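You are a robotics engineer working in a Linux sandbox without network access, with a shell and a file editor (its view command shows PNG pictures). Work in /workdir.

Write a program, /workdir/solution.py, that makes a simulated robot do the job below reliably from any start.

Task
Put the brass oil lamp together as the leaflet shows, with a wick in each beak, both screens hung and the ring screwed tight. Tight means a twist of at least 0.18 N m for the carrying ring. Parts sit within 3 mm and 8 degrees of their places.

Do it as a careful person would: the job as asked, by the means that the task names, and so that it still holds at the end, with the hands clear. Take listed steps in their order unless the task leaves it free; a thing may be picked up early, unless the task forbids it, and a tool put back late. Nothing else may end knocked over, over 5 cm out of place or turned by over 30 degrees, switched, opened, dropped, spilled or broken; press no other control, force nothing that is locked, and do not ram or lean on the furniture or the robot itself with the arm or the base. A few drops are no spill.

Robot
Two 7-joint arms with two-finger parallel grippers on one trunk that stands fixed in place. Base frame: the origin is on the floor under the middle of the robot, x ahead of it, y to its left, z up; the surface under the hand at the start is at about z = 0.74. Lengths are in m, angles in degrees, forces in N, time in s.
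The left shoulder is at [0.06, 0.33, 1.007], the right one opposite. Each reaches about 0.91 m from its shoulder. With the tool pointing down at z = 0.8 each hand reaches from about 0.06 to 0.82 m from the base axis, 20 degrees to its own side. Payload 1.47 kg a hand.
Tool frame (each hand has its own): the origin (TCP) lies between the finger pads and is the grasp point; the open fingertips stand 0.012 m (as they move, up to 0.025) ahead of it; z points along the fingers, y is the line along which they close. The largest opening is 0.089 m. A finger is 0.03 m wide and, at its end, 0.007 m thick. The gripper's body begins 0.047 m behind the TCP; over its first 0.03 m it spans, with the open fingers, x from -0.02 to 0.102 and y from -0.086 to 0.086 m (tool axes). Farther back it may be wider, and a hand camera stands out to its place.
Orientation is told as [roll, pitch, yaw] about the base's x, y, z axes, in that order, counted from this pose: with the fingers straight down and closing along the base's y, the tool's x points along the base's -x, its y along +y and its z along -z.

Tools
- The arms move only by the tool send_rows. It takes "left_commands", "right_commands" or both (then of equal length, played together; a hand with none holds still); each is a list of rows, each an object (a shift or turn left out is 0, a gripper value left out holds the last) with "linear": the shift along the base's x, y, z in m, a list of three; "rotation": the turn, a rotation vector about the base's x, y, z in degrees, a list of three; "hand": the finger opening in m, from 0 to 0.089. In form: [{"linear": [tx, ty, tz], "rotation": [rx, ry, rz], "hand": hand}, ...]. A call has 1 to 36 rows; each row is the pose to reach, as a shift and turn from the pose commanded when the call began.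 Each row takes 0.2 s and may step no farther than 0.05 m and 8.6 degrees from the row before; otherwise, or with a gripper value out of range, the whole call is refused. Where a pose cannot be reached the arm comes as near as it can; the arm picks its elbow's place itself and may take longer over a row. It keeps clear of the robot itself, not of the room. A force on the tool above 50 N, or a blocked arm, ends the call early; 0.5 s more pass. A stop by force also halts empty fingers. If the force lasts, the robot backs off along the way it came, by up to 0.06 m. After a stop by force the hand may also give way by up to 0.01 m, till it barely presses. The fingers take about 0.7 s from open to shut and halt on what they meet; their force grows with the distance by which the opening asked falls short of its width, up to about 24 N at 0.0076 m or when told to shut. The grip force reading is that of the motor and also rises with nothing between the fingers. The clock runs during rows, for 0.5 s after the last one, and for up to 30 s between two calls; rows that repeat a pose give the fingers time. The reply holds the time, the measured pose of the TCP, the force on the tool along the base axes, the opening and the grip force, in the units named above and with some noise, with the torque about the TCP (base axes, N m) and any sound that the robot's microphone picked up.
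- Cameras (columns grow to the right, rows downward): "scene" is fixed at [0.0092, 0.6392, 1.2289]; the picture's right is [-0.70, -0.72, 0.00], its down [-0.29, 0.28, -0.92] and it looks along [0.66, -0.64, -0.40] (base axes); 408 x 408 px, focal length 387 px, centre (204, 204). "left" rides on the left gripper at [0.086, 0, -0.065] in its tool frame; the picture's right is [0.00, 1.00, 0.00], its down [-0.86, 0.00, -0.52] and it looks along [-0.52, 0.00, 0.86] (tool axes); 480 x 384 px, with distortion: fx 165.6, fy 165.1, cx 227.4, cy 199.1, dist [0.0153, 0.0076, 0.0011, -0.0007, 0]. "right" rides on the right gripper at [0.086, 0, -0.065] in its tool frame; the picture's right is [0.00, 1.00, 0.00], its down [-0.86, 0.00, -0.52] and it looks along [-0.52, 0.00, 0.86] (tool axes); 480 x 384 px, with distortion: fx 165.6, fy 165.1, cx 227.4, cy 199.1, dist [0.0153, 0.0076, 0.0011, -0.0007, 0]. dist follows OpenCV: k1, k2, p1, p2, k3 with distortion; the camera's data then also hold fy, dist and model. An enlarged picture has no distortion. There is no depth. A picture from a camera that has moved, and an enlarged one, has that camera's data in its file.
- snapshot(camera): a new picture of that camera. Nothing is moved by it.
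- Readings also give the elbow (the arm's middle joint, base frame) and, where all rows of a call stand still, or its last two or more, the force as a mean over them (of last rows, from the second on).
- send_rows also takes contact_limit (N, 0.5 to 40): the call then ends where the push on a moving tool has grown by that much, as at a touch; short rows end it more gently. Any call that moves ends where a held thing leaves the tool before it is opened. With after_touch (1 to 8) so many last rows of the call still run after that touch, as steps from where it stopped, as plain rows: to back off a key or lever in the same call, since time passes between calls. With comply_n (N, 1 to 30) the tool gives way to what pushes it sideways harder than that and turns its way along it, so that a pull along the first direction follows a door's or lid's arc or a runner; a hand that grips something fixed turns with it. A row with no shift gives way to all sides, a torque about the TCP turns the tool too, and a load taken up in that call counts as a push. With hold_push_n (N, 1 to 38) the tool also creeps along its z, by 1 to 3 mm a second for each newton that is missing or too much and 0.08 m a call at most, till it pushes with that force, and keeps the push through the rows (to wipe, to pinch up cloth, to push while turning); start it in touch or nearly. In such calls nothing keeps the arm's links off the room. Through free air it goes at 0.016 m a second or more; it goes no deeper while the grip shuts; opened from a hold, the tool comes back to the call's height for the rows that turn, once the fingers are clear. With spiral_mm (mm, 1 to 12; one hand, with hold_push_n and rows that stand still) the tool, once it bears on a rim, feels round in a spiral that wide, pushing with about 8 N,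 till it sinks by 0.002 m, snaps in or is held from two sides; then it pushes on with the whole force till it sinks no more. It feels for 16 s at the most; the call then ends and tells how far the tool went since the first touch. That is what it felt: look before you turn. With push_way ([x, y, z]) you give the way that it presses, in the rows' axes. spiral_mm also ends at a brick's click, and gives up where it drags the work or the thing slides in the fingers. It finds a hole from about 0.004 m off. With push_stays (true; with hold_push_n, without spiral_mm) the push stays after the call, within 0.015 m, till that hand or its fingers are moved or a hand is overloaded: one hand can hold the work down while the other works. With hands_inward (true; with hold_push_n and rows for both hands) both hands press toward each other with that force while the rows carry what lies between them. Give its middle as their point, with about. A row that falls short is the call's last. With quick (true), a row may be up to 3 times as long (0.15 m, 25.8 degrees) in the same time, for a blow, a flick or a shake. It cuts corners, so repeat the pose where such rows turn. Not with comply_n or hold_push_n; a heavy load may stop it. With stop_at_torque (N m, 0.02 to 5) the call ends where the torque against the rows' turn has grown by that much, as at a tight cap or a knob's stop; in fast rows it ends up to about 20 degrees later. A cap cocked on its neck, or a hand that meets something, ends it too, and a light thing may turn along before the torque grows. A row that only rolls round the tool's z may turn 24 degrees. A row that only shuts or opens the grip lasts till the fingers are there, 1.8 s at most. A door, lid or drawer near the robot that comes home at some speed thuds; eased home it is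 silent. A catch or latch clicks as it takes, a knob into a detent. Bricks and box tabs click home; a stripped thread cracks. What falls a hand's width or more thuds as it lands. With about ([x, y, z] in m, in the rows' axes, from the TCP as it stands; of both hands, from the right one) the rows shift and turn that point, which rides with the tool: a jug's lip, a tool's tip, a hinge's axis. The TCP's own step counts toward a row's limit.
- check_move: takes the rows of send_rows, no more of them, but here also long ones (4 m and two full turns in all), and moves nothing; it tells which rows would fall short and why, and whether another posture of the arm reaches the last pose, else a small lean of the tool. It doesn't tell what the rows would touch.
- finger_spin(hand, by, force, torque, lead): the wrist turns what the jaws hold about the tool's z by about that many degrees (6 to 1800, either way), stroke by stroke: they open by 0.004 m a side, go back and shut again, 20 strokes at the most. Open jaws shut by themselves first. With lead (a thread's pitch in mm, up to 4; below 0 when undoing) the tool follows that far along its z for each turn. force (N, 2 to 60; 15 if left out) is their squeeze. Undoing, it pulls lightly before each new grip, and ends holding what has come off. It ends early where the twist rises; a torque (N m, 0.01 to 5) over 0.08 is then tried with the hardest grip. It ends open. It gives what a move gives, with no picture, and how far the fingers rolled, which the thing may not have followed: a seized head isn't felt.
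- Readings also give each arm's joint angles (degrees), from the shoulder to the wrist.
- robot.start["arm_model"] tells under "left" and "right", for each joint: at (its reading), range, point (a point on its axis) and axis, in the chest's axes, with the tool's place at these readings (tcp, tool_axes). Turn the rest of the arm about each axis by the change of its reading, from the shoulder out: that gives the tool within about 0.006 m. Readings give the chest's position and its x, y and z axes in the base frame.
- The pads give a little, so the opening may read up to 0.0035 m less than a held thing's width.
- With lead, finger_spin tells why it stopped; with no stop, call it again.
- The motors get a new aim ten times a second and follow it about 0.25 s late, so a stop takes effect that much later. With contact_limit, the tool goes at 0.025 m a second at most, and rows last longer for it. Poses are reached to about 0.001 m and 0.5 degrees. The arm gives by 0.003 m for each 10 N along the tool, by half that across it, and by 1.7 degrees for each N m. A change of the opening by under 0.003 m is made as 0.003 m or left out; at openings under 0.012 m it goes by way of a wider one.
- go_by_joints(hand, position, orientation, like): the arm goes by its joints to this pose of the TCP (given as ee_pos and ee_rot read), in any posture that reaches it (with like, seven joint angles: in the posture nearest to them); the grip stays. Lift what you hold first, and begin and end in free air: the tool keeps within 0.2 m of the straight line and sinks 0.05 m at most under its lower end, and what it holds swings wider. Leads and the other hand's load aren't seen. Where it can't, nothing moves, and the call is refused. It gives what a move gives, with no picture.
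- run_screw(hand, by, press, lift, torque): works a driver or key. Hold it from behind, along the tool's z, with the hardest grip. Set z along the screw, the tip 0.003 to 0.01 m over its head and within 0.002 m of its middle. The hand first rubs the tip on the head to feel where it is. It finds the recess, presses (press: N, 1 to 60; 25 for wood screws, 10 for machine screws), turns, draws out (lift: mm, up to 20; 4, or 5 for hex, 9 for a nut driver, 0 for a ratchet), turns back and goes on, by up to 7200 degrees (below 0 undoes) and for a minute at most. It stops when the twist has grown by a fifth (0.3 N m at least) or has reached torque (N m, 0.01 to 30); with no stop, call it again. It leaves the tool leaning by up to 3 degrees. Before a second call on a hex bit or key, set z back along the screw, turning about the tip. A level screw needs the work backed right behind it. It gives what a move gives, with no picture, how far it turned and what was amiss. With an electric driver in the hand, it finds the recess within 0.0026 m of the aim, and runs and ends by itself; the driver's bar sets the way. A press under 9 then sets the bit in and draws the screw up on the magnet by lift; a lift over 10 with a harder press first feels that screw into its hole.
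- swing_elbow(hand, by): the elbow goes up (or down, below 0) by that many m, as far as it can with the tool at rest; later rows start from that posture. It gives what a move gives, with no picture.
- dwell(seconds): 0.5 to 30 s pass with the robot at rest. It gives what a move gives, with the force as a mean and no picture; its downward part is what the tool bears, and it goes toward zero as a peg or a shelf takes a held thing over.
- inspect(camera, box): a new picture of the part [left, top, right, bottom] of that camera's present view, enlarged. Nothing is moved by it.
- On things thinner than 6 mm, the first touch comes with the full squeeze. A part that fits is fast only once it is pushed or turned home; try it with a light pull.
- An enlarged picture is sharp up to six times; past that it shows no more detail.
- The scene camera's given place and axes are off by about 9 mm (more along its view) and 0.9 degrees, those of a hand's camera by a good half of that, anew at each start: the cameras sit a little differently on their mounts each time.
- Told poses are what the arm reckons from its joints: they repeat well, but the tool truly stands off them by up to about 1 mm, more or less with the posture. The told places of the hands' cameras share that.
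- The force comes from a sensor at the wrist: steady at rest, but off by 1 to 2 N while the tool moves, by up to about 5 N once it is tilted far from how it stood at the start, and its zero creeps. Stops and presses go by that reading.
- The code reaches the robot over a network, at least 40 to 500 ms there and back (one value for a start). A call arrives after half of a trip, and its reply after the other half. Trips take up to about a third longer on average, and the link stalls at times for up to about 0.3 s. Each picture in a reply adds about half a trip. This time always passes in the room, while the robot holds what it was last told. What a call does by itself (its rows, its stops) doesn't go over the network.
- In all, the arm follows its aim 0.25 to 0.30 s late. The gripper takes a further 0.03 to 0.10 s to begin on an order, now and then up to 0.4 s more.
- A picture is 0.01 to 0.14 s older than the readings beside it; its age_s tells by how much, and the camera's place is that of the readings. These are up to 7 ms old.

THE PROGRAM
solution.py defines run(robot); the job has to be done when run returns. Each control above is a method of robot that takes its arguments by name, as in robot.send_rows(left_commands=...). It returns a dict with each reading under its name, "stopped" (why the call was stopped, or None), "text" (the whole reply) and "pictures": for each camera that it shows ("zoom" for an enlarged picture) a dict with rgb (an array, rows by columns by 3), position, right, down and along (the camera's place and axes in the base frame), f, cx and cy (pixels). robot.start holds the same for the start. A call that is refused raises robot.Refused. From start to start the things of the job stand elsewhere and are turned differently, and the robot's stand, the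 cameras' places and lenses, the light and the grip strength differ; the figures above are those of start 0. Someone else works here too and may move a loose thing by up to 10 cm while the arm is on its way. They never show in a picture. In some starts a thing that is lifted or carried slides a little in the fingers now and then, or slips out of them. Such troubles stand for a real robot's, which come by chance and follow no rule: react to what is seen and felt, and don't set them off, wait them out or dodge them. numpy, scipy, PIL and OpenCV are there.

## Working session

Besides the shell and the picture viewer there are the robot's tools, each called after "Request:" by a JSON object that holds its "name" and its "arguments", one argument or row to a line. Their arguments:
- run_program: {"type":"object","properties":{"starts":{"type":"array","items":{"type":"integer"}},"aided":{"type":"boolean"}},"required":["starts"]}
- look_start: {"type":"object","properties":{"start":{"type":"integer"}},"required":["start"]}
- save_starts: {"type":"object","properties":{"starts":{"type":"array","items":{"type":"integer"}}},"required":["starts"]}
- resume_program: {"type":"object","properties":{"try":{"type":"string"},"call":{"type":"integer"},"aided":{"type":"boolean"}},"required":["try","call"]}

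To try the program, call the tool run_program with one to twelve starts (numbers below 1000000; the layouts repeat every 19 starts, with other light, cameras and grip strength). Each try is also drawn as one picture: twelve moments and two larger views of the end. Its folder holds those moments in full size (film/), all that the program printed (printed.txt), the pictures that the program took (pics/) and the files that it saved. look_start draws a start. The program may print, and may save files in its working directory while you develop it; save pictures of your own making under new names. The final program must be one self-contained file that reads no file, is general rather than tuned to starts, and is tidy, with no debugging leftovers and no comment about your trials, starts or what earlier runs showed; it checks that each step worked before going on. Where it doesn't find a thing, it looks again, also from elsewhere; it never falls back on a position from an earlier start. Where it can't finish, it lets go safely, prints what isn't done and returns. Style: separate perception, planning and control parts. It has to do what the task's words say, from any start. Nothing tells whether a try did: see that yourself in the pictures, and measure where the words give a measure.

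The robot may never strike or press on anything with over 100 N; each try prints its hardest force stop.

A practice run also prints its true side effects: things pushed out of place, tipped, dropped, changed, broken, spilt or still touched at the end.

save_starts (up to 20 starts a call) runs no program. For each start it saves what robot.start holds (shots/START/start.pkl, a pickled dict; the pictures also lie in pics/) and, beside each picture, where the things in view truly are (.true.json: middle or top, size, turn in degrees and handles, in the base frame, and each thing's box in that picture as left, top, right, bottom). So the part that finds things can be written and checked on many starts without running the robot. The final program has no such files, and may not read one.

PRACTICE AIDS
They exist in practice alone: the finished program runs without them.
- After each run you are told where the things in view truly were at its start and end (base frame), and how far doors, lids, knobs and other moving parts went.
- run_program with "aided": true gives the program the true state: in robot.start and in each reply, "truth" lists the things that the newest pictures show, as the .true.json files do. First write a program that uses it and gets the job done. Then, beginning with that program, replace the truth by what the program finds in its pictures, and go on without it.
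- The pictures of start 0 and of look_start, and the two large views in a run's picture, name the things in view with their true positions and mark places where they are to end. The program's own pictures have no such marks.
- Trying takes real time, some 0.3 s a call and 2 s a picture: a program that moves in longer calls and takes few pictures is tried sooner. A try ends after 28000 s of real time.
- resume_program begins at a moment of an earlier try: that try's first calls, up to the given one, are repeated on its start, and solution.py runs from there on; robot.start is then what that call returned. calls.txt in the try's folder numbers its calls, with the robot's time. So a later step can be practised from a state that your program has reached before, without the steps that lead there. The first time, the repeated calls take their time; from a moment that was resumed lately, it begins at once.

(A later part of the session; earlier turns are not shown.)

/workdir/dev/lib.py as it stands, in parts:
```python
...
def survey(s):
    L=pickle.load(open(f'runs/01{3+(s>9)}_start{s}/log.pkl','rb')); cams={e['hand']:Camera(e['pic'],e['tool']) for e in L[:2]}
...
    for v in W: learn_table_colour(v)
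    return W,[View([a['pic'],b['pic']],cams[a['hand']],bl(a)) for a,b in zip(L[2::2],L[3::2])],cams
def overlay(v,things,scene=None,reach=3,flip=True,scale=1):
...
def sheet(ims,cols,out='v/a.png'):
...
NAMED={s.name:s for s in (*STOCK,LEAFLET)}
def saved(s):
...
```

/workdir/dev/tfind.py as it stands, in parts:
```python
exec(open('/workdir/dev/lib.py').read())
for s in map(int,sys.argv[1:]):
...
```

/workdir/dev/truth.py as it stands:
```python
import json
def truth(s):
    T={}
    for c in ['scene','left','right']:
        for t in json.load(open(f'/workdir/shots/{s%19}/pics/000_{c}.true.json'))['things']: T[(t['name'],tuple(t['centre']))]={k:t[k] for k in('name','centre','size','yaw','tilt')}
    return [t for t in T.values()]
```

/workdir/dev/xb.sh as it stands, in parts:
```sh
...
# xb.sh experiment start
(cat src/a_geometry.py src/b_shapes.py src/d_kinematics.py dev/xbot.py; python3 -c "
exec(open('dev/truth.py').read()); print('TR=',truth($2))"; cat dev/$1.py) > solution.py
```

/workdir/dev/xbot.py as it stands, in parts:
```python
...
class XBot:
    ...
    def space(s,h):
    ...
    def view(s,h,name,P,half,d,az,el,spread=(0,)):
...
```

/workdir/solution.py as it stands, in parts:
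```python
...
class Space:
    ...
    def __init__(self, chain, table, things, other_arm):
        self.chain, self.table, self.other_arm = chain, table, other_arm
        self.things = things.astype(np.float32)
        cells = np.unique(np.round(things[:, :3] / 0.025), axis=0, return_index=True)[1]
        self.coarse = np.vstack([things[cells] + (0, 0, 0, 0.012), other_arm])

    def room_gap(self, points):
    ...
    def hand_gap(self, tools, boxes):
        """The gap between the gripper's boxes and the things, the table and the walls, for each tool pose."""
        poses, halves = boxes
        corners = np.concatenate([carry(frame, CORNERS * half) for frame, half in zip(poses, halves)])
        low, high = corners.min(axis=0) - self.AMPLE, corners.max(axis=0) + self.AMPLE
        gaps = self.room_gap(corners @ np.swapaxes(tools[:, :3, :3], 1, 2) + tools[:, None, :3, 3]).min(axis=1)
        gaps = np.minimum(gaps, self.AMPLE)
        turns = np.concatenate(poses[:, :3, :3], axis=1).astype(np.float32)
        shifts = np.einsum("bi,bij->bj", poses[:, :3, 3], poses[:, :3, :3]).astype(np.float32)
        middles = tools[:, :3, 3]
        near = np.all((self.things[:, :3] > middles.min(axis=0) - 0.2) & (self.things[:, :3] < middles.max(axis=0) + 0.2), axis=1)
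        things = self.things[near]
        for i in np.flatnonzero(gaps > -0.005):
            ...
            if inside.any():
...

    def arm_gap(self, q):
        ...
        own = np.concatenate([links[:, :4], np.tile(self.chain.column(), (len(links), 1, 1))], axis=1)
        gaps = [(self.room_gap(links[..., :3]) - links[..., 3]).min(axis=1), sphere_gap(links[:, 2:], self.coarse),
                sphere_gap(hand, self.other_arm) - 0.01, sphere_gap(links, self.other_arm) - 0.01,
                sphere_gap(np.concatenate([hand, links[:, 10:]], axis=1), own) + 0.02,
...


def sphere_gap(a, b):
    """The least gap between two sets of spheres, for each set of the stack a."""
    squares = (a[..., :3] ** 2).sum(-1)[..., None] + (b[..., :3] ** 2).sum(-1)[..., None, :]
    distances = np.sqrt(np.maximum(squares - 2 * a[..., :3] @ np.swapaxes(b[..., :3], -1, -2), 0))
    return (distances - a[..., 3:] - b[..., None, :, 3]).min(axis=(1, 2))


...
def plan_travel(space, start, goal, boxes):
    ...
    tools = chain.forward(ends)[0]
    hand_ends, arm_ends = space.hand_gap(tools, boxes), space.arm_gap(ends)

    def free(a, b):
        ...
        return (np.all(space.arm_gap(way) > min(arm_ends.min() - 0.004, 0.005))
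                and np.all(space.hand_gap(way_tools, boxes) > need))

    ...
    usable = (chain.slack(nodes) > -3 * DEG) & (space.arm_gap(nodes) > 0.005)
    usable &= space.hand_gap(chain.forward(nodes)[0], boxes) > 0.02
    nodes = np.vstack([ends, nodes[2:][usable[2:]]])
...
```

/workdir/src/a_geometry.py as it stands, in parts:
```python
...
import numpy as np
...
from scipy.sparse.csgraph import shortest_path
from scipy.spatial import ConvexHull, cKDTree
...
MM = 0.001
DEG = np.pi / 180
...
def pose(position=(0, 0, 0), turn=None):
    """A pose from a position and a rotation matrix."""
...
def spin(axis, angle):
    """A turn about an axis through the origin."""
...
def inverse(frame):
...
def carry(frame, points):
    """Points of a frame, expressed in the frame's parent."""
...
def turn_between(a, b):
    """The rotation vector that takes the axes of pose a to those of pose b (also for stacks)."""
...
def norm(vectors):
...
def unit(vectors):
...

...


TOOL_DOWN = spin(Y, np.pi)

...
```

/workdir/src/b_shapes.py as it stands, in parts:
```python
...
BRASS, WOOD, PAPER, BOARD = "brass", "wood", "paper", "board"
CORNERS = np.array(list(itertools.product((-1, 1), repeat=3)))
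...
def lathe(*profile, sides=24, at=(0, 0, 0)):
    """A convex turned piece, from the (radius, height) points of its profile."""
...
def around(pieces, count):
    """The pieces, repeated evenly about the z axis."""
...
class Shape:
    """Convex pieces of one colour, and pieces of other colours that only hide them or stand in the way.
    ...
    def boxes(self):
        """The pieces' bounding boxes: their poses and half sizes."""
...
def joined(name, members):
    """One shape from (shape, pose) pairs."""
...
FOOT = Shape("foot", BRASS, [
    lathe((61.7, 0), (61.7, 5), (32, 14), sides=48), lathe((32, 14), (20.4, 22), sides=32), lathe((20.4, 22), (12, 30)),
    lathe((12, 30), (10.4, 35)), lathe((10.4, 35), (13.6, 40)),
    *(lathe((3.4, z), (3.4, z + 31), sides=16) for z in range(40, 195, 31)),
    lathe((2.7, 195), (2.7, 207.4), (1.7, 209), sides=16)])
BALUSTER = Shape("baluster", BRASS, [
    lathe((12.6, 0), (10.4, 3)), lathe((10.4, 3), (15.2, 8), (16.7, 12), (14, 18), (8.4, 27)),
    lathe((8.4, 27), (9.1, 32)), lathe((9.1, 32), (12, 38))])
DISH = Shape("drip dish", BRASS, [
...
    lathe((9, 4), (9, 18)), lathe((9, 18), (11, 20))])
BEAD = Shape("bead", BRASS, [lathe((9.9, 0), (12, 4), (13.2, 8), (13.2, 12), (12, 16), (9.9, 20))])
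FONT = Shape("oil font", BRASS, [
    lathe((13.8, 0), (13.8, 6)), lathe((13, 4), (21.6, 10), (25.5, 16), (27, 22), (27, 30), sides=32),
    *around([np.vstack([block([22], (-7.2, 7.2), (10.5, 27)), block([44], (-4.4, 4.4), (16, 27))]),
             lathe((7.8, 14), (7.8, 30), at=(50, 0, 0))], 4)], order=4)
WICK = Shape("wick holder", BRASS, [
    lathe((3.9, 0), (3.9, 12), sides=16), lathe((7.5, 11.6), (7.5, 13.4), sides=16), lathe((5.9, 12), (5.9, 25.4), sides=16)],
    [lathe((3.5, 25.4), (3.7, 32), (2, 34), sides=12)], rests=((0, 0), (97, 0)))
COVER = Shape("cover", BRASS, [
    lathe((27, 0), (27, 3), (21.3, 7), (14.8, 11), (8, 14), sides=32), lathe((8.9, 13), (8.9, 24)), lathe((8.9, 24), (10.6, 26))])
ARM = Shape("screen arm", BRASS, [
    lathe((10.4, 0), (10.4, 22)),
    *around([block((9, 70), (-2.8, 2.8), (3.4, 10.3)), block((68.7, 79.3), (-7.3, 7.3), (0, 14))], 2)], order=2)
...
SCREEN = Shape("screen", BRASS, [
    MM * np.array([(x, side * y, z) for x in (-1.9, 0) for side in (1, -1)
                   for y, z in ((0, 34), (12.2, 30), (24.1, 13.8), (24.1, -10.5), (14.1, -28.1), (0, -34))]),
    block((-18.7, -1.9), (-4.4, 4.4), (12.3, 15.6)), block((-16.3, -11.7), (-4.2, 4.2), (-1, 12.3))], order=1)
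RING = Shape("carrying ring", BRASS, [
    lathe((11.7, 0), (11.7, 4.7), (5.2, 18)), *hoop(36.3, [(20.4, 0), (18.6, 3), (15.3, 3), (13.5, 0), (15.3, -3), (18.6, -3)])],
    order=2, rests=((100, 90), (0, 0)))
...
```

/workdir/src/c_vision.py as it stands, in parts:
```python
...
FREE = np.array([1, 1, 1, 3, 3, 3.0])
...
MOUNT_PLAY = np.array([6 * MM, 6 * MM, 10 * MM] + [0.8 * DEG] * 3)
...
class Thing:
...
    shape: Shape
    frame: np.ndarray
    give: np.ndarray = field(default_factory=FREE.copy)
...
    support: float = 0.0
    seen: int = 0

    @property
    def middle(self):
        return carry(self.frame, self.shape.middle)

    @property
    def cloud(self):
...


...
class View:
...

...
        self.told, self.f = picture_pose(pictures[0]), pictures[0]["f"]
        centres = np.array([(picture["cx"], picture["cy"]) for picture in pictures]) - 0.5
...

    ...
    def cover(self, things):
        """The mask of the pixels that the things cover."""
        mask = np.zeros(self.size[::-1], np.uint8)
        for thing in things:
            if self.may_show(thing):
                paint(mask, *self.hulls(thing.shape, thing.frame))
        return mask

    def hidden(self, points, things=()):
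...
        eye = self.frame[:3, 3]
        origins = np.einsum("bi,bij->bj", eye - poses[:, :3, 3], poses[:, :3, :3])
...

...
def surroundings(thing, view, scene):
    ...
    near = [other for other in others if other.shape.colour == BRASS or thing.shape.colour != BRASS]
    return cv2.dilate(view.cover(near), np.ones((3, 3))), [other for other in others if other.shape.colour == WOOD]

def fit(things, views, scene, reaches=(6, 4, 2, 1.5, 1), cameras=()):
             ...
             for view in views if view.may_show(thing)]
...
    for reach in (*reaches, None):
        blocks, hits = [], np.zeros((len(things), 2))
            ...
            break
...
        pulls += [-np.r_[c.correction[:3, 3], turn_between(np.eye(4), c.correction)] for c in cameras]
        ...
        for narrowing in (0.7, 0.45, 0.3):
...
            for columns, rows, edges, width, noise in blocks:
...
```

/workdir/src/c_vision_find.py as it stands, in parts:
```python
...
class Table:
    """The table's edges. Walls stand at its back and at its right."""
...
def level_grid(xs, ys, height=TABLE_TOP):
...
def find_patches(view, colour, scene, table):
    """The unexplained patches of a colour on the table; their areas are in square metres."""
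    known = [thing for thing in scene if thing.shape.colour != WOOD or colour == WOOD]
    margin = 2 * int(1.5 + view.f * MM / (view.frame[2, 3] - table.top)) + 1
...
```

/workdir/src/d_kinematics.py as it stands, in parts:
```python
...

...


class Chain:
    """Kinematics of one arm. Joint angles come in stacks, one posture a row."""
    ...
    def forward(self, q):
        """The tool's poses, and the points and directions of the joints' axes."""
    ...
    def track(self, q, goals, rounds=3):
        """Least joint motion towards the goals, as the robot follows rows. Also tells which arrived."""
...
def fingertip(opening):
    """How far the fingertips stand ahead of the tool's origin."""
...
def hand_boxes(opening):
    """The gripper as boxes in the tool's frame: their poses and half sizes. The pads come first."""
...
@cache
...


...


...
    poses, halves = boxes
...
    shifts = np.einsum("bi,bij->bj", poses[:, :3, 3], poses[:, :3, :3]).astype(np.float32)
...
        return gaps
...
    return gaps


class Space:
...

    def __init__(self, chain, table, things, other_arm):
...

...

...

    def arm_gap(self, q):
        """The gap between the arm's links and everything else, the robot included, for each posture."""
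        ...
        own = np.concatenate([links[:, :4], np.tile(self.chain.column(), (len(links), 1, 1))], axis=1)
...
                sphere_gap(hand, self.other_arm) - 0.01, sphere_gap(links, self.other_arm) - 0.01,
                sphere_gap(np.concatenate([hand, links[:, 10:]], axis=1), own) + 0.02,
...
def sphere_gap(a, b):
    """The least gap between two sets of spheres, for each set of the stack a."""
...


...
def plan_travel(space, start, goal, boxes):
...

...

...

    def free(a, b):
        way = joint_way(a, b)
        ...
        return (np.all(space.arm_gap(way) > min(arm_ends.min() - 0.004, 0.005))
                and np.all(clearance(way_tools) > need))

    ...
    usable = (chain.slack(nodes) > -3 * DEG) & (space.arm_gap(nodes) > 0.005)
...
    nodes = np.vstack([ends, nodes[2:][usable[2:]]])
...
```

View /workdir/v/a.png

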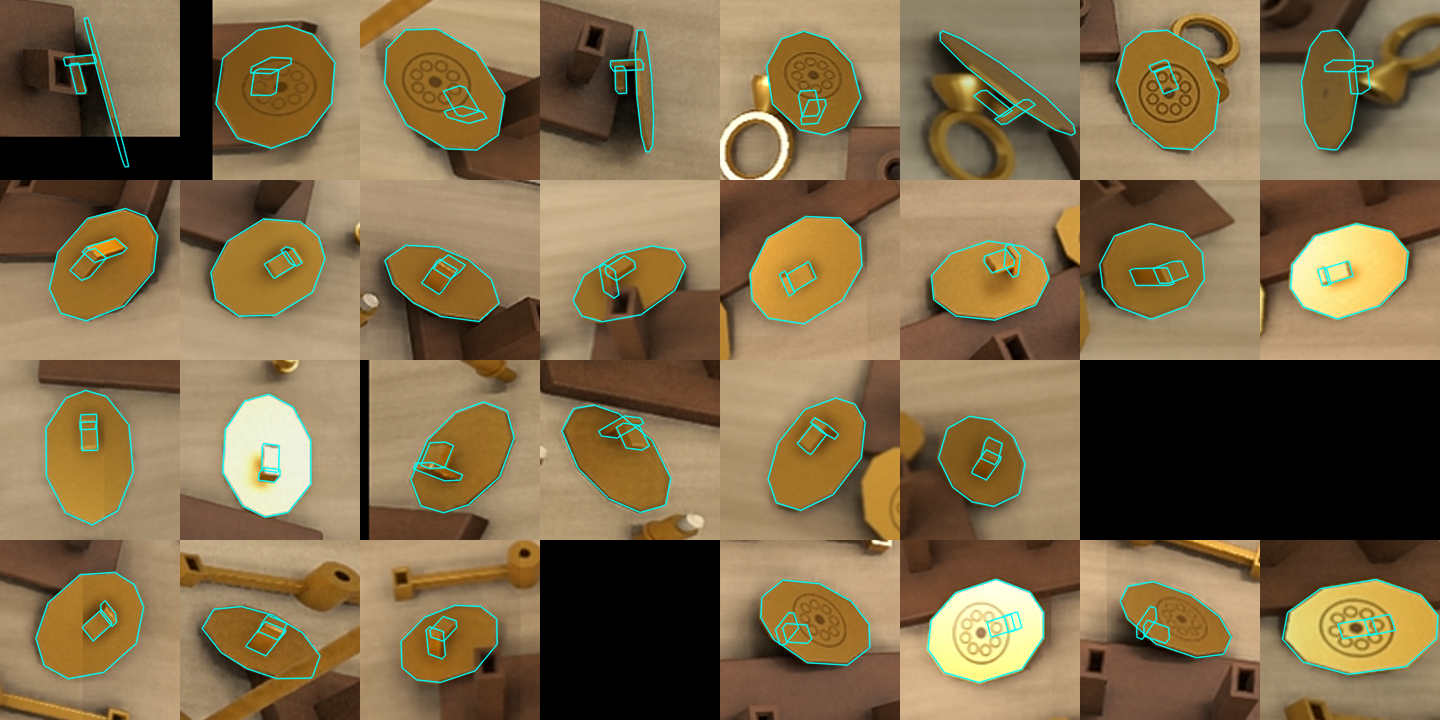

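```bash
cd /workdir
python3 - <<'E'
p='src/b_shapes.py'; s=open(p).read()
s=s.replace('''    lathe((20, 0), (40, 3), (59.8, 9.2), sides=48), lathe((9, 4), (9, 18)), lathe((9, 18), (11, 20))])''',
'''    *around([lathe((0, 0), (0, 4), (20, 0), (40, 3), (59.8, 9.2), sides=48)[np.arange(240) % 48 < 7]], 8),
    lathe((9, 4), (9, 18)), lathe((9, 18), (11, 20))])''')
open(p,'w').write(s)

p='src/c_vision.py'; s=open(p).read()
s=s.replace('''    """A shape at a pose. `give` says how far a fit may take it from `anchor`: three shifts, three turns."""
    shape: Shape
    frame: np.ndarray
    give: np.ndarray = field(default_factory=FREE.copy)
    anchor: np.ndarray = None
''','''    """A shape at a pose. `give` says how far a fit may take it: three shifts and three turns, along `axes`."""
    shape: Shape
    frame: np.ndarray
    give: np.ndarray = field(default_factory=FREE.copy)
    axes: np.ndarray = field(default_factory=lambda: np.eye(3))
''')
s=s.replace('''    """Enlarged pictures from one place of a hand's camera, joined. `load` is a held shape and its grip."""

    def __init__(self, pictures, camera, opening, load=None):
        self.camera, self.opening, self.load = camera, opening, load
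''','''    """Enlarged pictures from one place of a hand's camera, joined. `blinds` are the hands, as boxes."""

    def __init__(self, pictures, camera, blinds):
        self.camera, self.blinds = camera, blinds
''')
s=s.replace('''    @property
    def tool(self):
        return self.told @ inverse(self.camera.told)

''','')
s=s.replace('''        """Which points the hand or one of the wooden things hides."""
        poses, halves = hand_boxes(self.opening)
        sets = [(self.tool @ poses[:-2], halves[:-2] + MM)]
        sets += [(thing.frame @ thing.shape.boxes[0], thing.shape.boxes[1] - MM) for thing in things]
        poses, halves = (np.concatenate(column) for column in zip(*sets))
''','''        """Which points a hand or one of the wooden things hides."""
        poses, halves = merged([self.blinds] + [(thing.frame @ thing.shape.boxes[0], thing.shape.boxes[1] - MM) for thing in things])
''')
s=s.replace("mask = view.cover(near + view_load(view))\n    return cv2.dilate(mask, np.ones((3, 3))),","return cv2.dilate(view.cover(near), np.ones((3, 3))),")
s=s.replace('''def view_load(view):
    return [Thing(view.load[0], view.tool @ view.load[1])] if view.load else []


''','')
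s=s.replace('''    for thing in things:
        thing.anchor = thing.frame if thing.anchor is None else thing.anchor
''','''    anchors = [thing.frame for thing in things]
    springs = [np.kron(np.eye(2), thing.axes) / thing.give for thing in things] + [np.diag(1 / MOUNT_PLAY)] * len(cameras)
    stiffness = block_diag(*[spring @ spring.T for spring in springs])
    damping = np.diag(np.tile([1 / (5 * MM)] * 3 + [1 / (6 * DEG)] * 3, size // 6) ** 2)
''')
s=s.replace("pulls = [np.r_[carry(t.anchor, t.shape.middle) - t.middle, turn_between(t.frame, t.anchor)] for t in things]","pulls = [np.r_[carry(a, t.shape.middle) - t.middle, turn_between(t.frame, a)] for t, a in zip(things, anchors)]")
s=s.replace('''        stiffness = np.concatenate([t.give for t in things] + [MOUNT_PLAY] * len(cameras)) ** -2.0
        damping = np.tile([1 / (5 * MM)] * 3 + [1 / (6 * DEG)] * 3, size // 6) ** 2
''','')
s=s.replace("normal, right = np.diag(stiffness + damping), stiffness * np.concatenate(pulls)","normal, right = stiffness + damping, stiffness @ np.concatenate(pulls)")
open(p,'w').write(s)
p='src/c_vision_find.py'; s=open(p).read()
s=s.replace(" or colour == WOOD] + view_load(view)"," or colour == WOOD]")
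open(p,'w').write(s)
p='src/a_geometry.py'; s=open(p).read()
s=s.replace("from scipy.sparse.csgraph","from scipy.linalg import block_diag\nfrom scipy.sparse.csgraph")
s=s.replace('''TOOL_DOWN = spin''','''def merged(sets):
    """One set of boxes (poses and half sizes) from several."""
    return tuple(np.concatenate(column) for column in zip(*sets))


TOOL_DOWN = spin''')
open(p,'w').write(s)

p='src/d_kinematics.py'; s=open(p).read()
a=s.index('class Space:'); b=s.index('    def arm_gap(')
s=s[:a]+'''@cache
def hand_shape(opening_mm):
    poses, halves = hand_boxes(opening_mm * MM)
    return Shape("hand", None, [carry(frame, CORNERS * half) for frame, half in zip(poses, halves)], grain=4 * MM)


def box_corners(boxes):
    return np.concatenate([carry(frame, CORNERS * half) for frame, half in zip(*boxes)])


def box_gap(tools, boxes, cloud):
    """The gap between boxes that ride on the tool and a cloud of small spheres, for each tool pose."""
    poses, halves = boxes
    corners = box_corners(boxes)
    low, high = corners.min(axis=0) - AMPLE, corners.max(axis=0) + AMPLE
    turns, halves = np.concatenate(poses[:, :3, :3], axis=1).astype(np.float32), halves.astype(np.float32)
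    shifts = np.einsum("bi,bij->bj", poses[:, :3, 3], poses[:, :3, :3]).astype(np.float32)
    middles, span = tools[:, :3, 3], norm(corners).max() + AMPLE
    gaps = np.full(len(tools), AMPLE)
    if len(tools) == 0:
        return gaps
    cloud = cloud[np.all((cloud[:, :3] > middles.min(axis=0) - span) & (cloud[:, :3] < middles.max(axis=0) + span), axis=1)]
    points = cloud[:, :3].astype(np.float32)
    for i, tool in enumerate(tools.astype(np.float32)):
        local = (points - tool[:3, 3]) @ tool[:3, :3]
        inside = np.flatnonzero(np.all((local > low) & (local < high), axis=1))
        if len(inside):
            beyond = np.maximum(abs((local[inside] @ turns).reshape(-1, len(poses), 3) - shifts) - halves, 0)
            gaps[i] = min(AMPLE, (np.sqrt(np.einsum("nbi,nbi->nb", beyond, beyond).min(axis=1)) - cloud[inside, 3]).min())
    return gaps


class Space:
    """The room as one arm meets it: the table, the walls, a cloud of things and the other arm's links."""

    def __init__(self, chain, table, things, other_arm):
        self.chain, self.table, self.things, self.other_arm = chain, table, things, other_arm
        cells = np.unique(np.round(things[:, :3] / 0.025), axis=0, return_index=True)[1]
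        self.coarse = things[cells] + (0, 0, 0, 0.012)

    def wall_gap(self, points):
        return np.minimum(points[..., 1] - self.table.right, self.table.back - points[..., 0]) - 0.012

    def floor_gap(self, tools, boxes):
        """How high the boxes stay over the table, for each tool pose."""
        return (tools[:, 2, :3] @ box_corners(boxes).T).min(axis=1) + tools[:, 2, 3] - self.table.top

    def hand_gap(self, tools, boxes):
        """The gap between the boxes and the things and walls, for each tool pose."""
        walls = self.wall_gap(box_corners(boxes) @ np.swapaxes(tools[:, :3, :3], 1, 2) + tools[:, None, :3, 3])
        return np.minimum(walls.min(axis=1), box_gap(tools, boxes, self.things))

'''+s[b:]
s=s.replace('''        gaps = [(self.room_gap(links[..., :3]) - links[..., 3]).min(axis=1), sphere_gap(links[:, 2:], self.coarse),
''','''        room = np.minimum(self.wall_gap(links), links[..., 2] - self.table.top) - links[..., 3]
        gaps = [room.min(axis=1), sphere_gap(links[:, 2:], self.coarse),
''').replace("self.AMPLE","AMPLE")
s=s.replace('''class Chain:''','''AMPLE = 0.03  # gaps are counted up to this width


class Chain:''').replace("======\n\n\nAMPLE","======\n\nAMPLE")
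s=s.replace('''    hand_ends, arm_ends = space.hand_gap(tools, boxes), space.arm_gap(ends)
''','''
    def clearance(frames):
        return np.minimum(space.hand_gap(frames, boxes), space.floor_gap(frames, boxes))

    hand_ends, arm_ends = clearance(tools), space.arm_gap(ends)
''').replace("np.all(space.hand_gap(way_tools, boxes) > need)","np.all(clearance(way_tools) > need)").replace("usable &= space.hand_gap(chain.forward(nodes)[0], boxes) > 0.02","usable &= clearance(chain.forward(nodes)[0]) > 0.02")
s=s.replace('''    squares = (a[..., :3] ** 2).sum(-1)[..., None] + (b[..., :3] ** 2).sum(-1)[..., None, :]
    distances = np.sqrt(np.maximum(squares - 2 * a[..., :3] @ np.swapaxes(b[..., :3], -1, -2), 0))
    return (distances - a[..., 3:] - b[..., None, :, 3]).min(axis=(1, 2))
''','''    return (norm(a[:, :, None, :3] - b[..., None, :, :3]) - a[..., 3:] - b[..., None, :, 3]).min(axis=(1, 2))
''')
s=s.replace('''        cells = np.unique(np.round(things[:, :3] / 0.025), axis=0, return_index=True)[1]
        self.coarse = things[cells] + (0, 0, 0, 0.012)
''','''        self.tree = cKDTree(things[:, :3])
''')
s=s.replace('''        gaps = [room.min(axis=1), sphere_gap(links[:, 2:], self.coarse),
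''','''        things = self.tree.query(links[:, 2:, :3], eps=0.02, distance_upper_bound=0.14)[0] - links[:, 2:, 3] - 0.005
        gaps = [room.min(axis=1), things.min(axis=1),
''')
open(p,'w').write(s)
p='dev/lib.py'; s=open(p).read()
s=s.replace("    W=[View([e['pic']],cams[e['hand']],.089) for e in L[:2]]","    B=hand_boxes(.089); bl=lambda e:(e['tool']@B[0][:-2],B[1][:-2]+MM)\n    W=[View([e['pic']],cams[e['hand']],bl(e)) for e in L[:2]]").replace("cams[a['hand']],.089)","cams[a['hand']],bl(a))")
open(p,'w').write(s)
E
cat > src/e_planning.py <<'E'


# ======================================================================================
# Planning: grips, seats and the ways to them
# ======================================================================================


@dataclass(eq=False)
class Grip:
    """The tool's pose in a part's frame, the width between the pads and the middle of their contact."""
    tool: np.ndarray
    width: float
    contact: np.ndarray
    cost: float = 0.0


def grips(width, contact, leans, depth, shift=0, axes=np.eye(4), cost=0.0):
    """Grips that close along y of `axes`, with the camera on either side (sizes in mm, leans in degrees).

    The tool points down and leans over to the +x side. The fingertips reach `depth` past the contact,
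    and the pads' middle lies `shift` beside it, towards their upper edge.
    """
    contact, pad = MM * np.array(contact, float), pose((shift * MM, 0, depth * MM - fingertip(width * MM)))
    return [Grip(pose(contact) @ axes @ spin(Y, lean * DEG) @ TOOL_DOWN @ pad @ spin(Z, flip), width * MM, contact, cost)
            for lean in leans for flip in (0, np.pi)]


def about_z(degrees):
    return spin(Z, degrees * DEG)


GRIPS = {
    FOOT: grips(7, (0, 0, 180), (0,), 14) + grips(7, (0, 0, 180), (25, 50), 14, cost=0.2),
    BALUSTER: grips(24, (0, 0, 37), (37, 42), 8) + grips(33, (0, 0, 12), (70, 85, 100), 7, 5, cost=0.5)
    + grips(33, (0, 0, 12), (130, 180), 7, cost=0.5),
    DISH: grips(22, (0, 0, 19.5), (37, 42), 6.5, 6),
    BEAD: grips(26.4, (0, 0, 10), (35, 40), 5, 9) + grips(26.4, (0, 0, 10), (75, 90), 8, 6, cost=0.5),
    FONT: grips(53, (0, 0, 26), (0,), 4, axes=about_z(45)) + grips(53, (0, 0, 26), (30,), 5, 3, about_z(45), 0.3)
    + grips(53, (0, 0, 26), (180,), 2.5, axes=about_z(45), cost=0.5),
    WICK: grips(11.8, (0, 0, 20), (0,), 5.5) + grips(11.8, (0, 0, 22), (25,), 4.8, cost=0.3)
    + grips(11.8, (0, 0, 23.5), (45,), 3.2, -12.8, cost=0.5) + grips(11.8, (0, 0, 20), (90, 97), 5, 10.5, cost=0.3),
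    COVER: grips(21, (0, 0, 25), (0,), 9) + grips(21, (0, 0, 25), (25,), 6, 5, cost=0.3)
    + grips(54, (0, 0, 1.5), (120, 150, 180), 6, cost=0.5),
    ARM: grips(20.8, (0, 0, 14), (0,), 10) + grips(20.8, (0, 0, 15), (-25, 25), 6, cost=0.3)
    + [grip for turn in range(30, 180, 30) for grip in grips(20.8, (0, 0, 17), (0,), 5, axes=about_z(turn), cost=0.3)]
    + [grip for side in (1, -1) for roll, width in ((0, 5.6), (90, 6.9))
       for grip in grips(width, (side * 48, 0, 7), (0, 180), 4, axes=spin(X, roll * DEG), cost=0.5)],
    SCREEN: grips(48, (-1, 0, 1.6), (20, 35, 50, 67, 80, 90), 9) + grips(48, (-1, 0, 8), (20, 35, 50), 6, cost=0.3)
    + grips(48, (-1, 0, 1.6), (50, 67, 80, 90, 110, 133), 5, cost=0.4)
    + grips(8.6, (-14, 0, 8), (-90,), 8, cost=0.3) + grips(8.6, (-14, 0, 8), (-110, -70), 4, cost=0.5)
    + [grip for side in (1, -1) for grip in grips(1.9, (-1, side * 14, -14), (90, 110), 8, -10, about_z(side * 90), 0.6)],
    RING: grips(6, (0, 0, 53), (0,), 11) + grips(40.8, (0, 0, 36.3), (100,), 4.5, -9, about_z(90))
    + grips(40.8, (0, 0, 36.3), (80, 90, 115), 2.5, -9, about_z(90), 0.4),
}
STACK = {BALUSTER: 40 * MM, DISH: 78 * MM, BEAD: 98 * MM, FONT: 118 * MM, COVER: 148 * MM, ARM: 174 * MM, RING: 196 * MM}
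SPARES = ((16 * MM, 0.0), (8 * MM, 0.4))  # how much wider than a part the fingers open, and the cost of that
HOVER = 0.025


@dataclass(eq=False)
class Seat:
    """Where a part belongs on its host, and how deep it goes in there."""
    host: Thing
    local: np.ndarray
    depth: float

    @property
    def frame(self):
        return self.host.frame @ self.local


@dataclass(eq=False)
class Reach:
    """A hand's way into a piece of work: tool poses from the entry to the work, and the posture at the entry."""
    cost: float
    hand: object
    target: object
    grip: Grip
    opening: float
    way: np.ndarray
    posture: np.ndarray


def cheapest(options):
    return min((option for option in options if option), key=lambda option: option.cost, default=None)


def symmetries(shape):
    count = shape.order or 24
    return np.array([spin(Z, 2 * np.pi * i / count) for i in range(count)])


def backed(tools, directions, distances):
    """For each tool pose, the poses at these distances from it along its direction."""
    ways = np.repeat(tools[:, None], len(distances), axis=1)
    ways[..., :3, 3] += np.broadcast_to(directions, (len(tools), 3))[:, None] * np.array(distances)[:, None]
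    return ways


def tightness(gaps, roomy=0.012):
    """The cost of passing things so closely."""
    return np.where(gaps > 0.8 * MM, 1.5 * (1 - np.minimum(gaps / roomy, 1)) ** 2, np.inf)


def way_gap(space, ways, boxes):
    """The least gap of the hand along each way; the work, at its end, is looked at first."""
    gaps = np.where(space.floor_gap(ways[:, -1], boxes) > MM, AMPLE, 0.0)
    for step in reversed(range(ways.shape[1])):
        open_ways = np.flatnonzero(gaps > 0)
        gaps[open_ways] = np.minimum(gaps[open_ways], space.hand_gap(ways[open_ways, step], boxes))
    return gaps


def best_postures(space, ways):
    """For each way, the best posture at its entry and the cost of following it from there (inf if it can't)."""
    postures, costs = np.zeros((len(ways), 7)), np.full(len(ways), np.inf)
    if len(ways) == 0:
        return postures, costs
    chain = space.chain
    entries, index = chain.postures(ways[:, 0])
    q, slack, gap = entries, np.full(len(index), np.inf), np.full(len(index), AMPLE)
    for step in range(ways.shape[1]):
        if len(q) == 0:
            return postures, costs
        q, arrived = chain.track(q, ways[index, step], rounds=6)
        slack, gap = np.minimum(slack, chain.slack(q)), np.minimum(gap, space.arm_gap(q))
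        keep = arrived & (slack > 0) & (gap > 3 * MM)
        entries, index, q, slack, gap = entries[keep], index[keep], q[keep], slack[keep], gap[keep]
    strain = 1.5 * (1 - np.minimum(slack / (25 * DEG), 1)) ** 2 + tightness(gap, AMPLE)
    strain += abs(entries[:, [2, 4, 6]]) @ (0.1, 0.15, 0.03)
    for k in np.argsort(-strain):
        postures[index[k]], costs[index[k]] = entries[k], strain[k]
    return postures, costs


def best_reach(hand, space, target, grip, ways, extras=0.0):
    """The best of the ways to take or leave a part with a grip, or None."""
    shut = tightness(way_gap(space, ways[:, -1:], hand_boxes(grip.width)), 0.003) + extras + grip.cost
    usable = np.flatnonzero(np.isfinite(shut))
    ways, shut = ways[usable], shut[usable]
    options = np.array([tightness(way_gap(space, ways, hand_boxes(grip.width + spare))) + cost for spare, cost in SPARES])
    costs = shut + options.min(axis=0)
    usable = np.flatnonzero(np.isfinite(costs))
    postures, strains = best_postures(space, ways[usable])
    if not np.isfinite(strains).any():
        return None
    best = np.argmin(costs[usable] + strains)
    k = usable[best]
    opening = grip.width + SPARES[np.argmin(options[:, k])][0]
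    return Reach(costs[k] + strains[best], hand, target, grip, opening, ways[k], postures[best])


def plan_pick(hand, space, part, grip):
    """The best way to take a part off the table with a grip: straight down, or along the tool."""
    tools = part.frame @ symmetries(part.shape) @ grip.tool
    tools = tools[tools[:, 2, 2] < -0.3]
    leaning = tools[tools[:, 2, 2] > -0.97]
    distances = (0.085, 0.05, 0.02, 0)
    ways = np.concatenate([backed(tools, Z, distances), backed(leaning, unit(0.4 * Z - leaning[:, :3, 2]), distances)])
    return best_reach(hand, space, part, grip, ways, 0.3 * (np.arange(len(ways)) >= len(tools)))


def plan_place(hand, space, shape, seat, grip):
    """The best way to lower a part into its seat with a grip."""
    tools = seat.frame @ symmetries(shape) @ grip.tool
    upright = tools[:, 2, 2] < (-0.99 if shape is RING else 0.15)
    heights = np.r_[seat.depth + HOVER, np.linspace(seat.depth, 0, int(seat.depth / 0.05) + 2)]
    return best_reach(hand, space, seat, grip, backed(tools[upright], Z, heights + release_height(shape)))


def release_height(shape):
    """How far over its seat a part is let go: with the font, the rod's tip would meet the palm."""
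    return 2 * MM if shape is FONT else 0.0
E
cat > dev/tplan.py <<'E'
exec(open('/workdir/dev/lib.py').read())
for s in range(19):
    d=pickle.load(open(f'dev/scene{s}.pkl','rb')); T=d['table']
    print(s,'%.2f %.2f'%(T['front'],T['right']),' '.join('%s(%.2f %.2f)'%(n.split()[-1][:3],*f[:2,3]) for n,f in d['things'] if n not in('leaflet','wick stand','screen rest')))
E
python3 dev/tplan.py
```

```text
0 0.39 -0.70 foo(0.74 -0.05) dis(0.67 0.10) fon(0.48 0.04) cov(0.62 0.41) arm(0.66 -0.47) scr(0.54 -0.20) scr(0.55 -0.11) bal(0.87 0.08) rin(0.59 -0.29) bea(0.64 -0.11) hol(0.45 -0.45) hol(0.73 -0.14) hol(0.62 -0.52) hol(0.76 -0.38)
1 0.29 -0.75 foo(0.65 -0.19) dis(0.62 0.05) fon(0.40 0.17) cov(0.68 0.18) scr(0.67 -0.06) scr(0.44 -0.27) bal(0.51 0.34) rin(0.62 -0.53) bea(0.44 0.05) hol(0.36 -0.26) hol(0.54 -0.58) hol(0.49 -0.04) hol(0.41 -0.30) arm(0.46 -0.18)
2 0.35 -0.64 foo(0.72 -0.07) dis(0.53 0.04) fon(0.57 0.39) cov(0.74 0.13) arm(0.55 -0.40) scr(0.70 -0.38) scr(0.39 -0.07) bal(0.41 0.13) rin(0.56 -0.28) bea(0.47 0.25) hol(0.59 -0.15) hol(0.62 -0.47) hol(0.37 -0.19) hol(0.47 -0.16)
3 0.35 -0.74 foo(0.68 -0.15) dis(0.54 0.09) fon(0.54 0.30) cov(0.81 0.12) arm(0.44 -0.19) scr(0.73 -0.37) scr(0.50 -0.24) bal(0.37 0.15) rin(0.59 -0.52) bea(0.44 0.18) hol(0.56 -0.57) hol(0.42 -0.56) hol(0.50 -0.50) hol(0.44 -0.25)
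4 0.33 -0.66 foo(0.60 -0.04) dis(0.53 0.14) fon(0.48 0.37) cov(0.76 0.16) arm(0.50 -0.50) scr(0.51 -0.17) scr(0.65 -0.17) bal(0.63 0.32) rin(0.60 -0.42) bea(0.70 0.32) hol(0.55 -0.20) hol(0.43 0.02) hol(0.57 -0.31) hol(0.56 -0.25)
5 0.20 -0.56 foo(0.50 0.06) dis(0.35 0.25) fon(0.34 0.44) cov(0.63 0.23) arm(0.37 -0.22) scr(0.46 -0.29) scr(0.42 -0.40) bal(0.39 0.02) rin(0.35 -0.38) bea(0.23 0.20) hol(0.34 -0.06) hol(0.21 0.11) hol(0.21 -0.26) hol(0.41 -0.17)
6 0.29 -0.76 foo(0.57 -0.11) dis(0.76 -0.01) fon(0.41 0.22) cov(0.63 0.15) arm(0.41 -0.13) scr(0.58 -0.25) scr(0.42 -0.28) bal(0.60 0.03) rin(0.42 -0.26) bea(0.43 0.00) hol(0.50 -0.59) hol(0.38 -0.56) hol(0.55 -0.49) hol(0.51 -0.24)
7 0.34 -0.62 foo(0.66 0.02) dis(0.62 0.21) fon(0.47 0.37) cov(0.77 0.34) arm(0.61 -0.32) scr(0.54 -0.15) scr(0.39 -0.09) bal(0.44 0.20) rin(0.61 -0.37) bea(0.40 0.04) hol(0.54 -0.42) hol(0.36 -0.35) hol(0.66 -0.42) hol(0.37 -0.26)
8 0.39 -0.70 foo(0.64 -0.10) dis(0.78 0.07) fon(0.58 0.31) cov(0.71 0.21) arm(0.49 -0.17) scr(0.75 -0.40) scr(0.65 -0.20) bal(0.76 -0.16) rin(0.58 -0.32) bea(0.45 -0.07) hol(0.75 -0.22) hol(0.65 -0.52) hol(0.60 -0.27) hol(0.61 -0.41)
9 0.29 -0.75 foo(0.45 -0.08) dis(0.75 -0.09) fon(0.55 0.30) cov(0.60 0.01) arm(0.52 -0.29) scr(0.46 -0.56) scr(0.65 -0.25) bal(0.35 0.14) rin(0.53 -0.53) bea(0.37 0.04) hol(0.41 -0.26) hol(0.62 -0.19) hol(0.38 -0.21) hol(0.52 -0.42)
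10 0.25 -0.66 foo(0.60 -0.06) dis(0.57 0.17) fon(0.40 0.37) cov(0.44 -0.02) arm(0.58 -0.44) scr(0.48 -0.28) scr(0.41 -0.21) bal(0.40 0.12) rin(0.60 -0.18) bea(0.31 0.25) hol(0.44 -0.47) hol(0.29 -0.07) hol(0.33 -0.08) hol(0.33 -0.05)
11 0.34 -0.71 foo(0.60 0.08) dis(0.69 0.31) fon(0.49 0.32) cov(0.77 -0.05) arm(0.63 -0.39) scr(0.51 -0.17) scr(0.53 -0.24) bal(0.46 -0.09) rin(0.71 -0.12) bea(0.50 0.19) hol(0.42 -0.22) hol(0.45 -0.46) hol(0.36 -0.48) hol(0.40 -0.46)
12 0.25 -0.70 foo(0.49 -0.08) dis(0.48 0.09) fon(0.39 0.38) cov(0.34 -0.06) arm(0.60 -0.20) scr(0.29 -0.11) scr(0.45 -0.27) bal(0.45 0.21) rin(0.54 -0.51) bea(0.61 0.23) hol(0.44 -0.20) hol(0.40 -0.14) hol(0.40 -0.26) hol(0.28 -0.45)
13 0.33 -0.65 foo(0.73 -0.03) dis(0.58 0.14) fon(0.56 0.37) cov(0.43 0.17) arm(0.46 -0.50) scr(0.54 -0.04) scr(0.70 -0.46) bal(0.46 0.25) rin(0.71 -0.22) bea(0.42 0.03) hol(0.49 -0.01) hol(0.70 -0.16) hol(0.53 -0.10) hol(0.48 -0.16)
14 0.38 -0.66 foo(0.56 -0.08) dis(0.59 0.11) fon(0.62 0.37) cov(0.86 0.11) arm(0.59 -0.33) scr(0.73 -0.34) scr(0.74 -0.28) bal(0.56 0.23) rin(0.69 -0.51) bea(0.47 0.05) hol(0.41 -0.05) hol(0.62 -0.21) hol(0.42 -0.27) hol(0.75 -0.21)
15 0.25 -0.70 foo(0.35 -0.14) dis(0.63 0.02) fon(0.42 0.18) cov(0.41 0.01) arm(0.39 -0.36) scr(0.51 -0.53) scr(0.60 -0.12) bal(0.32 0.01) rin(0.61 -0.46) bea(0.47 -0.16) hol(0.48 -0.04) hol(0.47 -0.22) hol(0.27 -0.26) hol(0.45 -0.37)
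16 0.34 -0.70 foo(0.62 -0.17) dis(0.68 0.11) fon(0.51 0.23) cov(0.80 0.21) arm(0.76 -0.32) scr(0.72 -0.27) scr(0.71 -0.08) bal(0.58 -0.04) rin(0.54 -0.53) bea(0.49 -0.07) hol(0.40 -0.46) hol(0.66 -0.52) hol(0.47 -0.39) hol(0.46 -0.35)
17 0.34 -0.75 foo(0.70 -0.17) dis(0.63 0.06) fon(0.46 0.06) cov(0.58 0.21) arm(0.67 -0.60) scr(0.72 -0.41) scr(0.63 -0.49) bal(0.42 0.18) rin(0.50 -0.29) bea(0.50 0.27) hol(0.37 -0.11) hol(0.46 -0.15) hol(0.43 -0.37) hol(0.50 -0.49)
18 0.35 -0.74 foo(0.61 -0.15) dis(0.52 0.06) fon(0.52 0.30) cov(0.80 0.07) arm(0.51 -0.34) scr(0.58 -0.31) scr(0.61 -0.59) bal(0.50 -0.21) rin(0.49 -0.57) bea(0.48 -0.13) hol(0.42 -0.19) hol(0.45 -0.23) hol(0.70 -0.39) hol(0.54 -0.52)
```

```bash
cd /workdir && cat > dev/t4.py <<'E'
exec(open('/workdir/dev/lib.py').read())
ims=[]
for s in range(19):
    d=pickle.load(open(f'dev/scene{s}.pkl','rb')); T=Table(**d['table']); th=[Thing(NAMED[n],f) for n,f in d['things']]
    G=level_grid(np.arange(.9,.2,-.003),np.arange(.4,-.4,-.003))[...,:2]
    dist=lambda L:cKDTree(np.vstack([t.cloud[:,:2] for t in L])).query(G)[0]
    a=dist([t for t in th if t.shape is not FOOT]); late=dist([t for t in th if t.shape in(WICK,COVER,ARM,SCREEN,RING)])
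    im=np.full(G.shape[:2]+(3,),255,np.uint8); free=(a>.07)&(G[...,0]>T.front+.075)
    im[free]=(255,230,150); im[free&(late>.10)]=(150,230,150); im[free&(late>.13)]=(50,180,50); im[a<.003]=(120,120,120); im[late<.003]=(200,0,0); im[dist([t for t in th if t.shape is FOOT])<.003]//=2
    for y,r in((.33,.6),(-.33,.64)): im[abs(norm(G-(.06,y))-r)<.002]=(0,0,255)
    cv2.putText(im,str(s),(3,15),0,.5,(0,0,0)); im[-1]=0; im[:,-1]=0; ims.append(im)
sheet(ims,5)
E
python3 dev/t4.py
```

```text
(no output)
```

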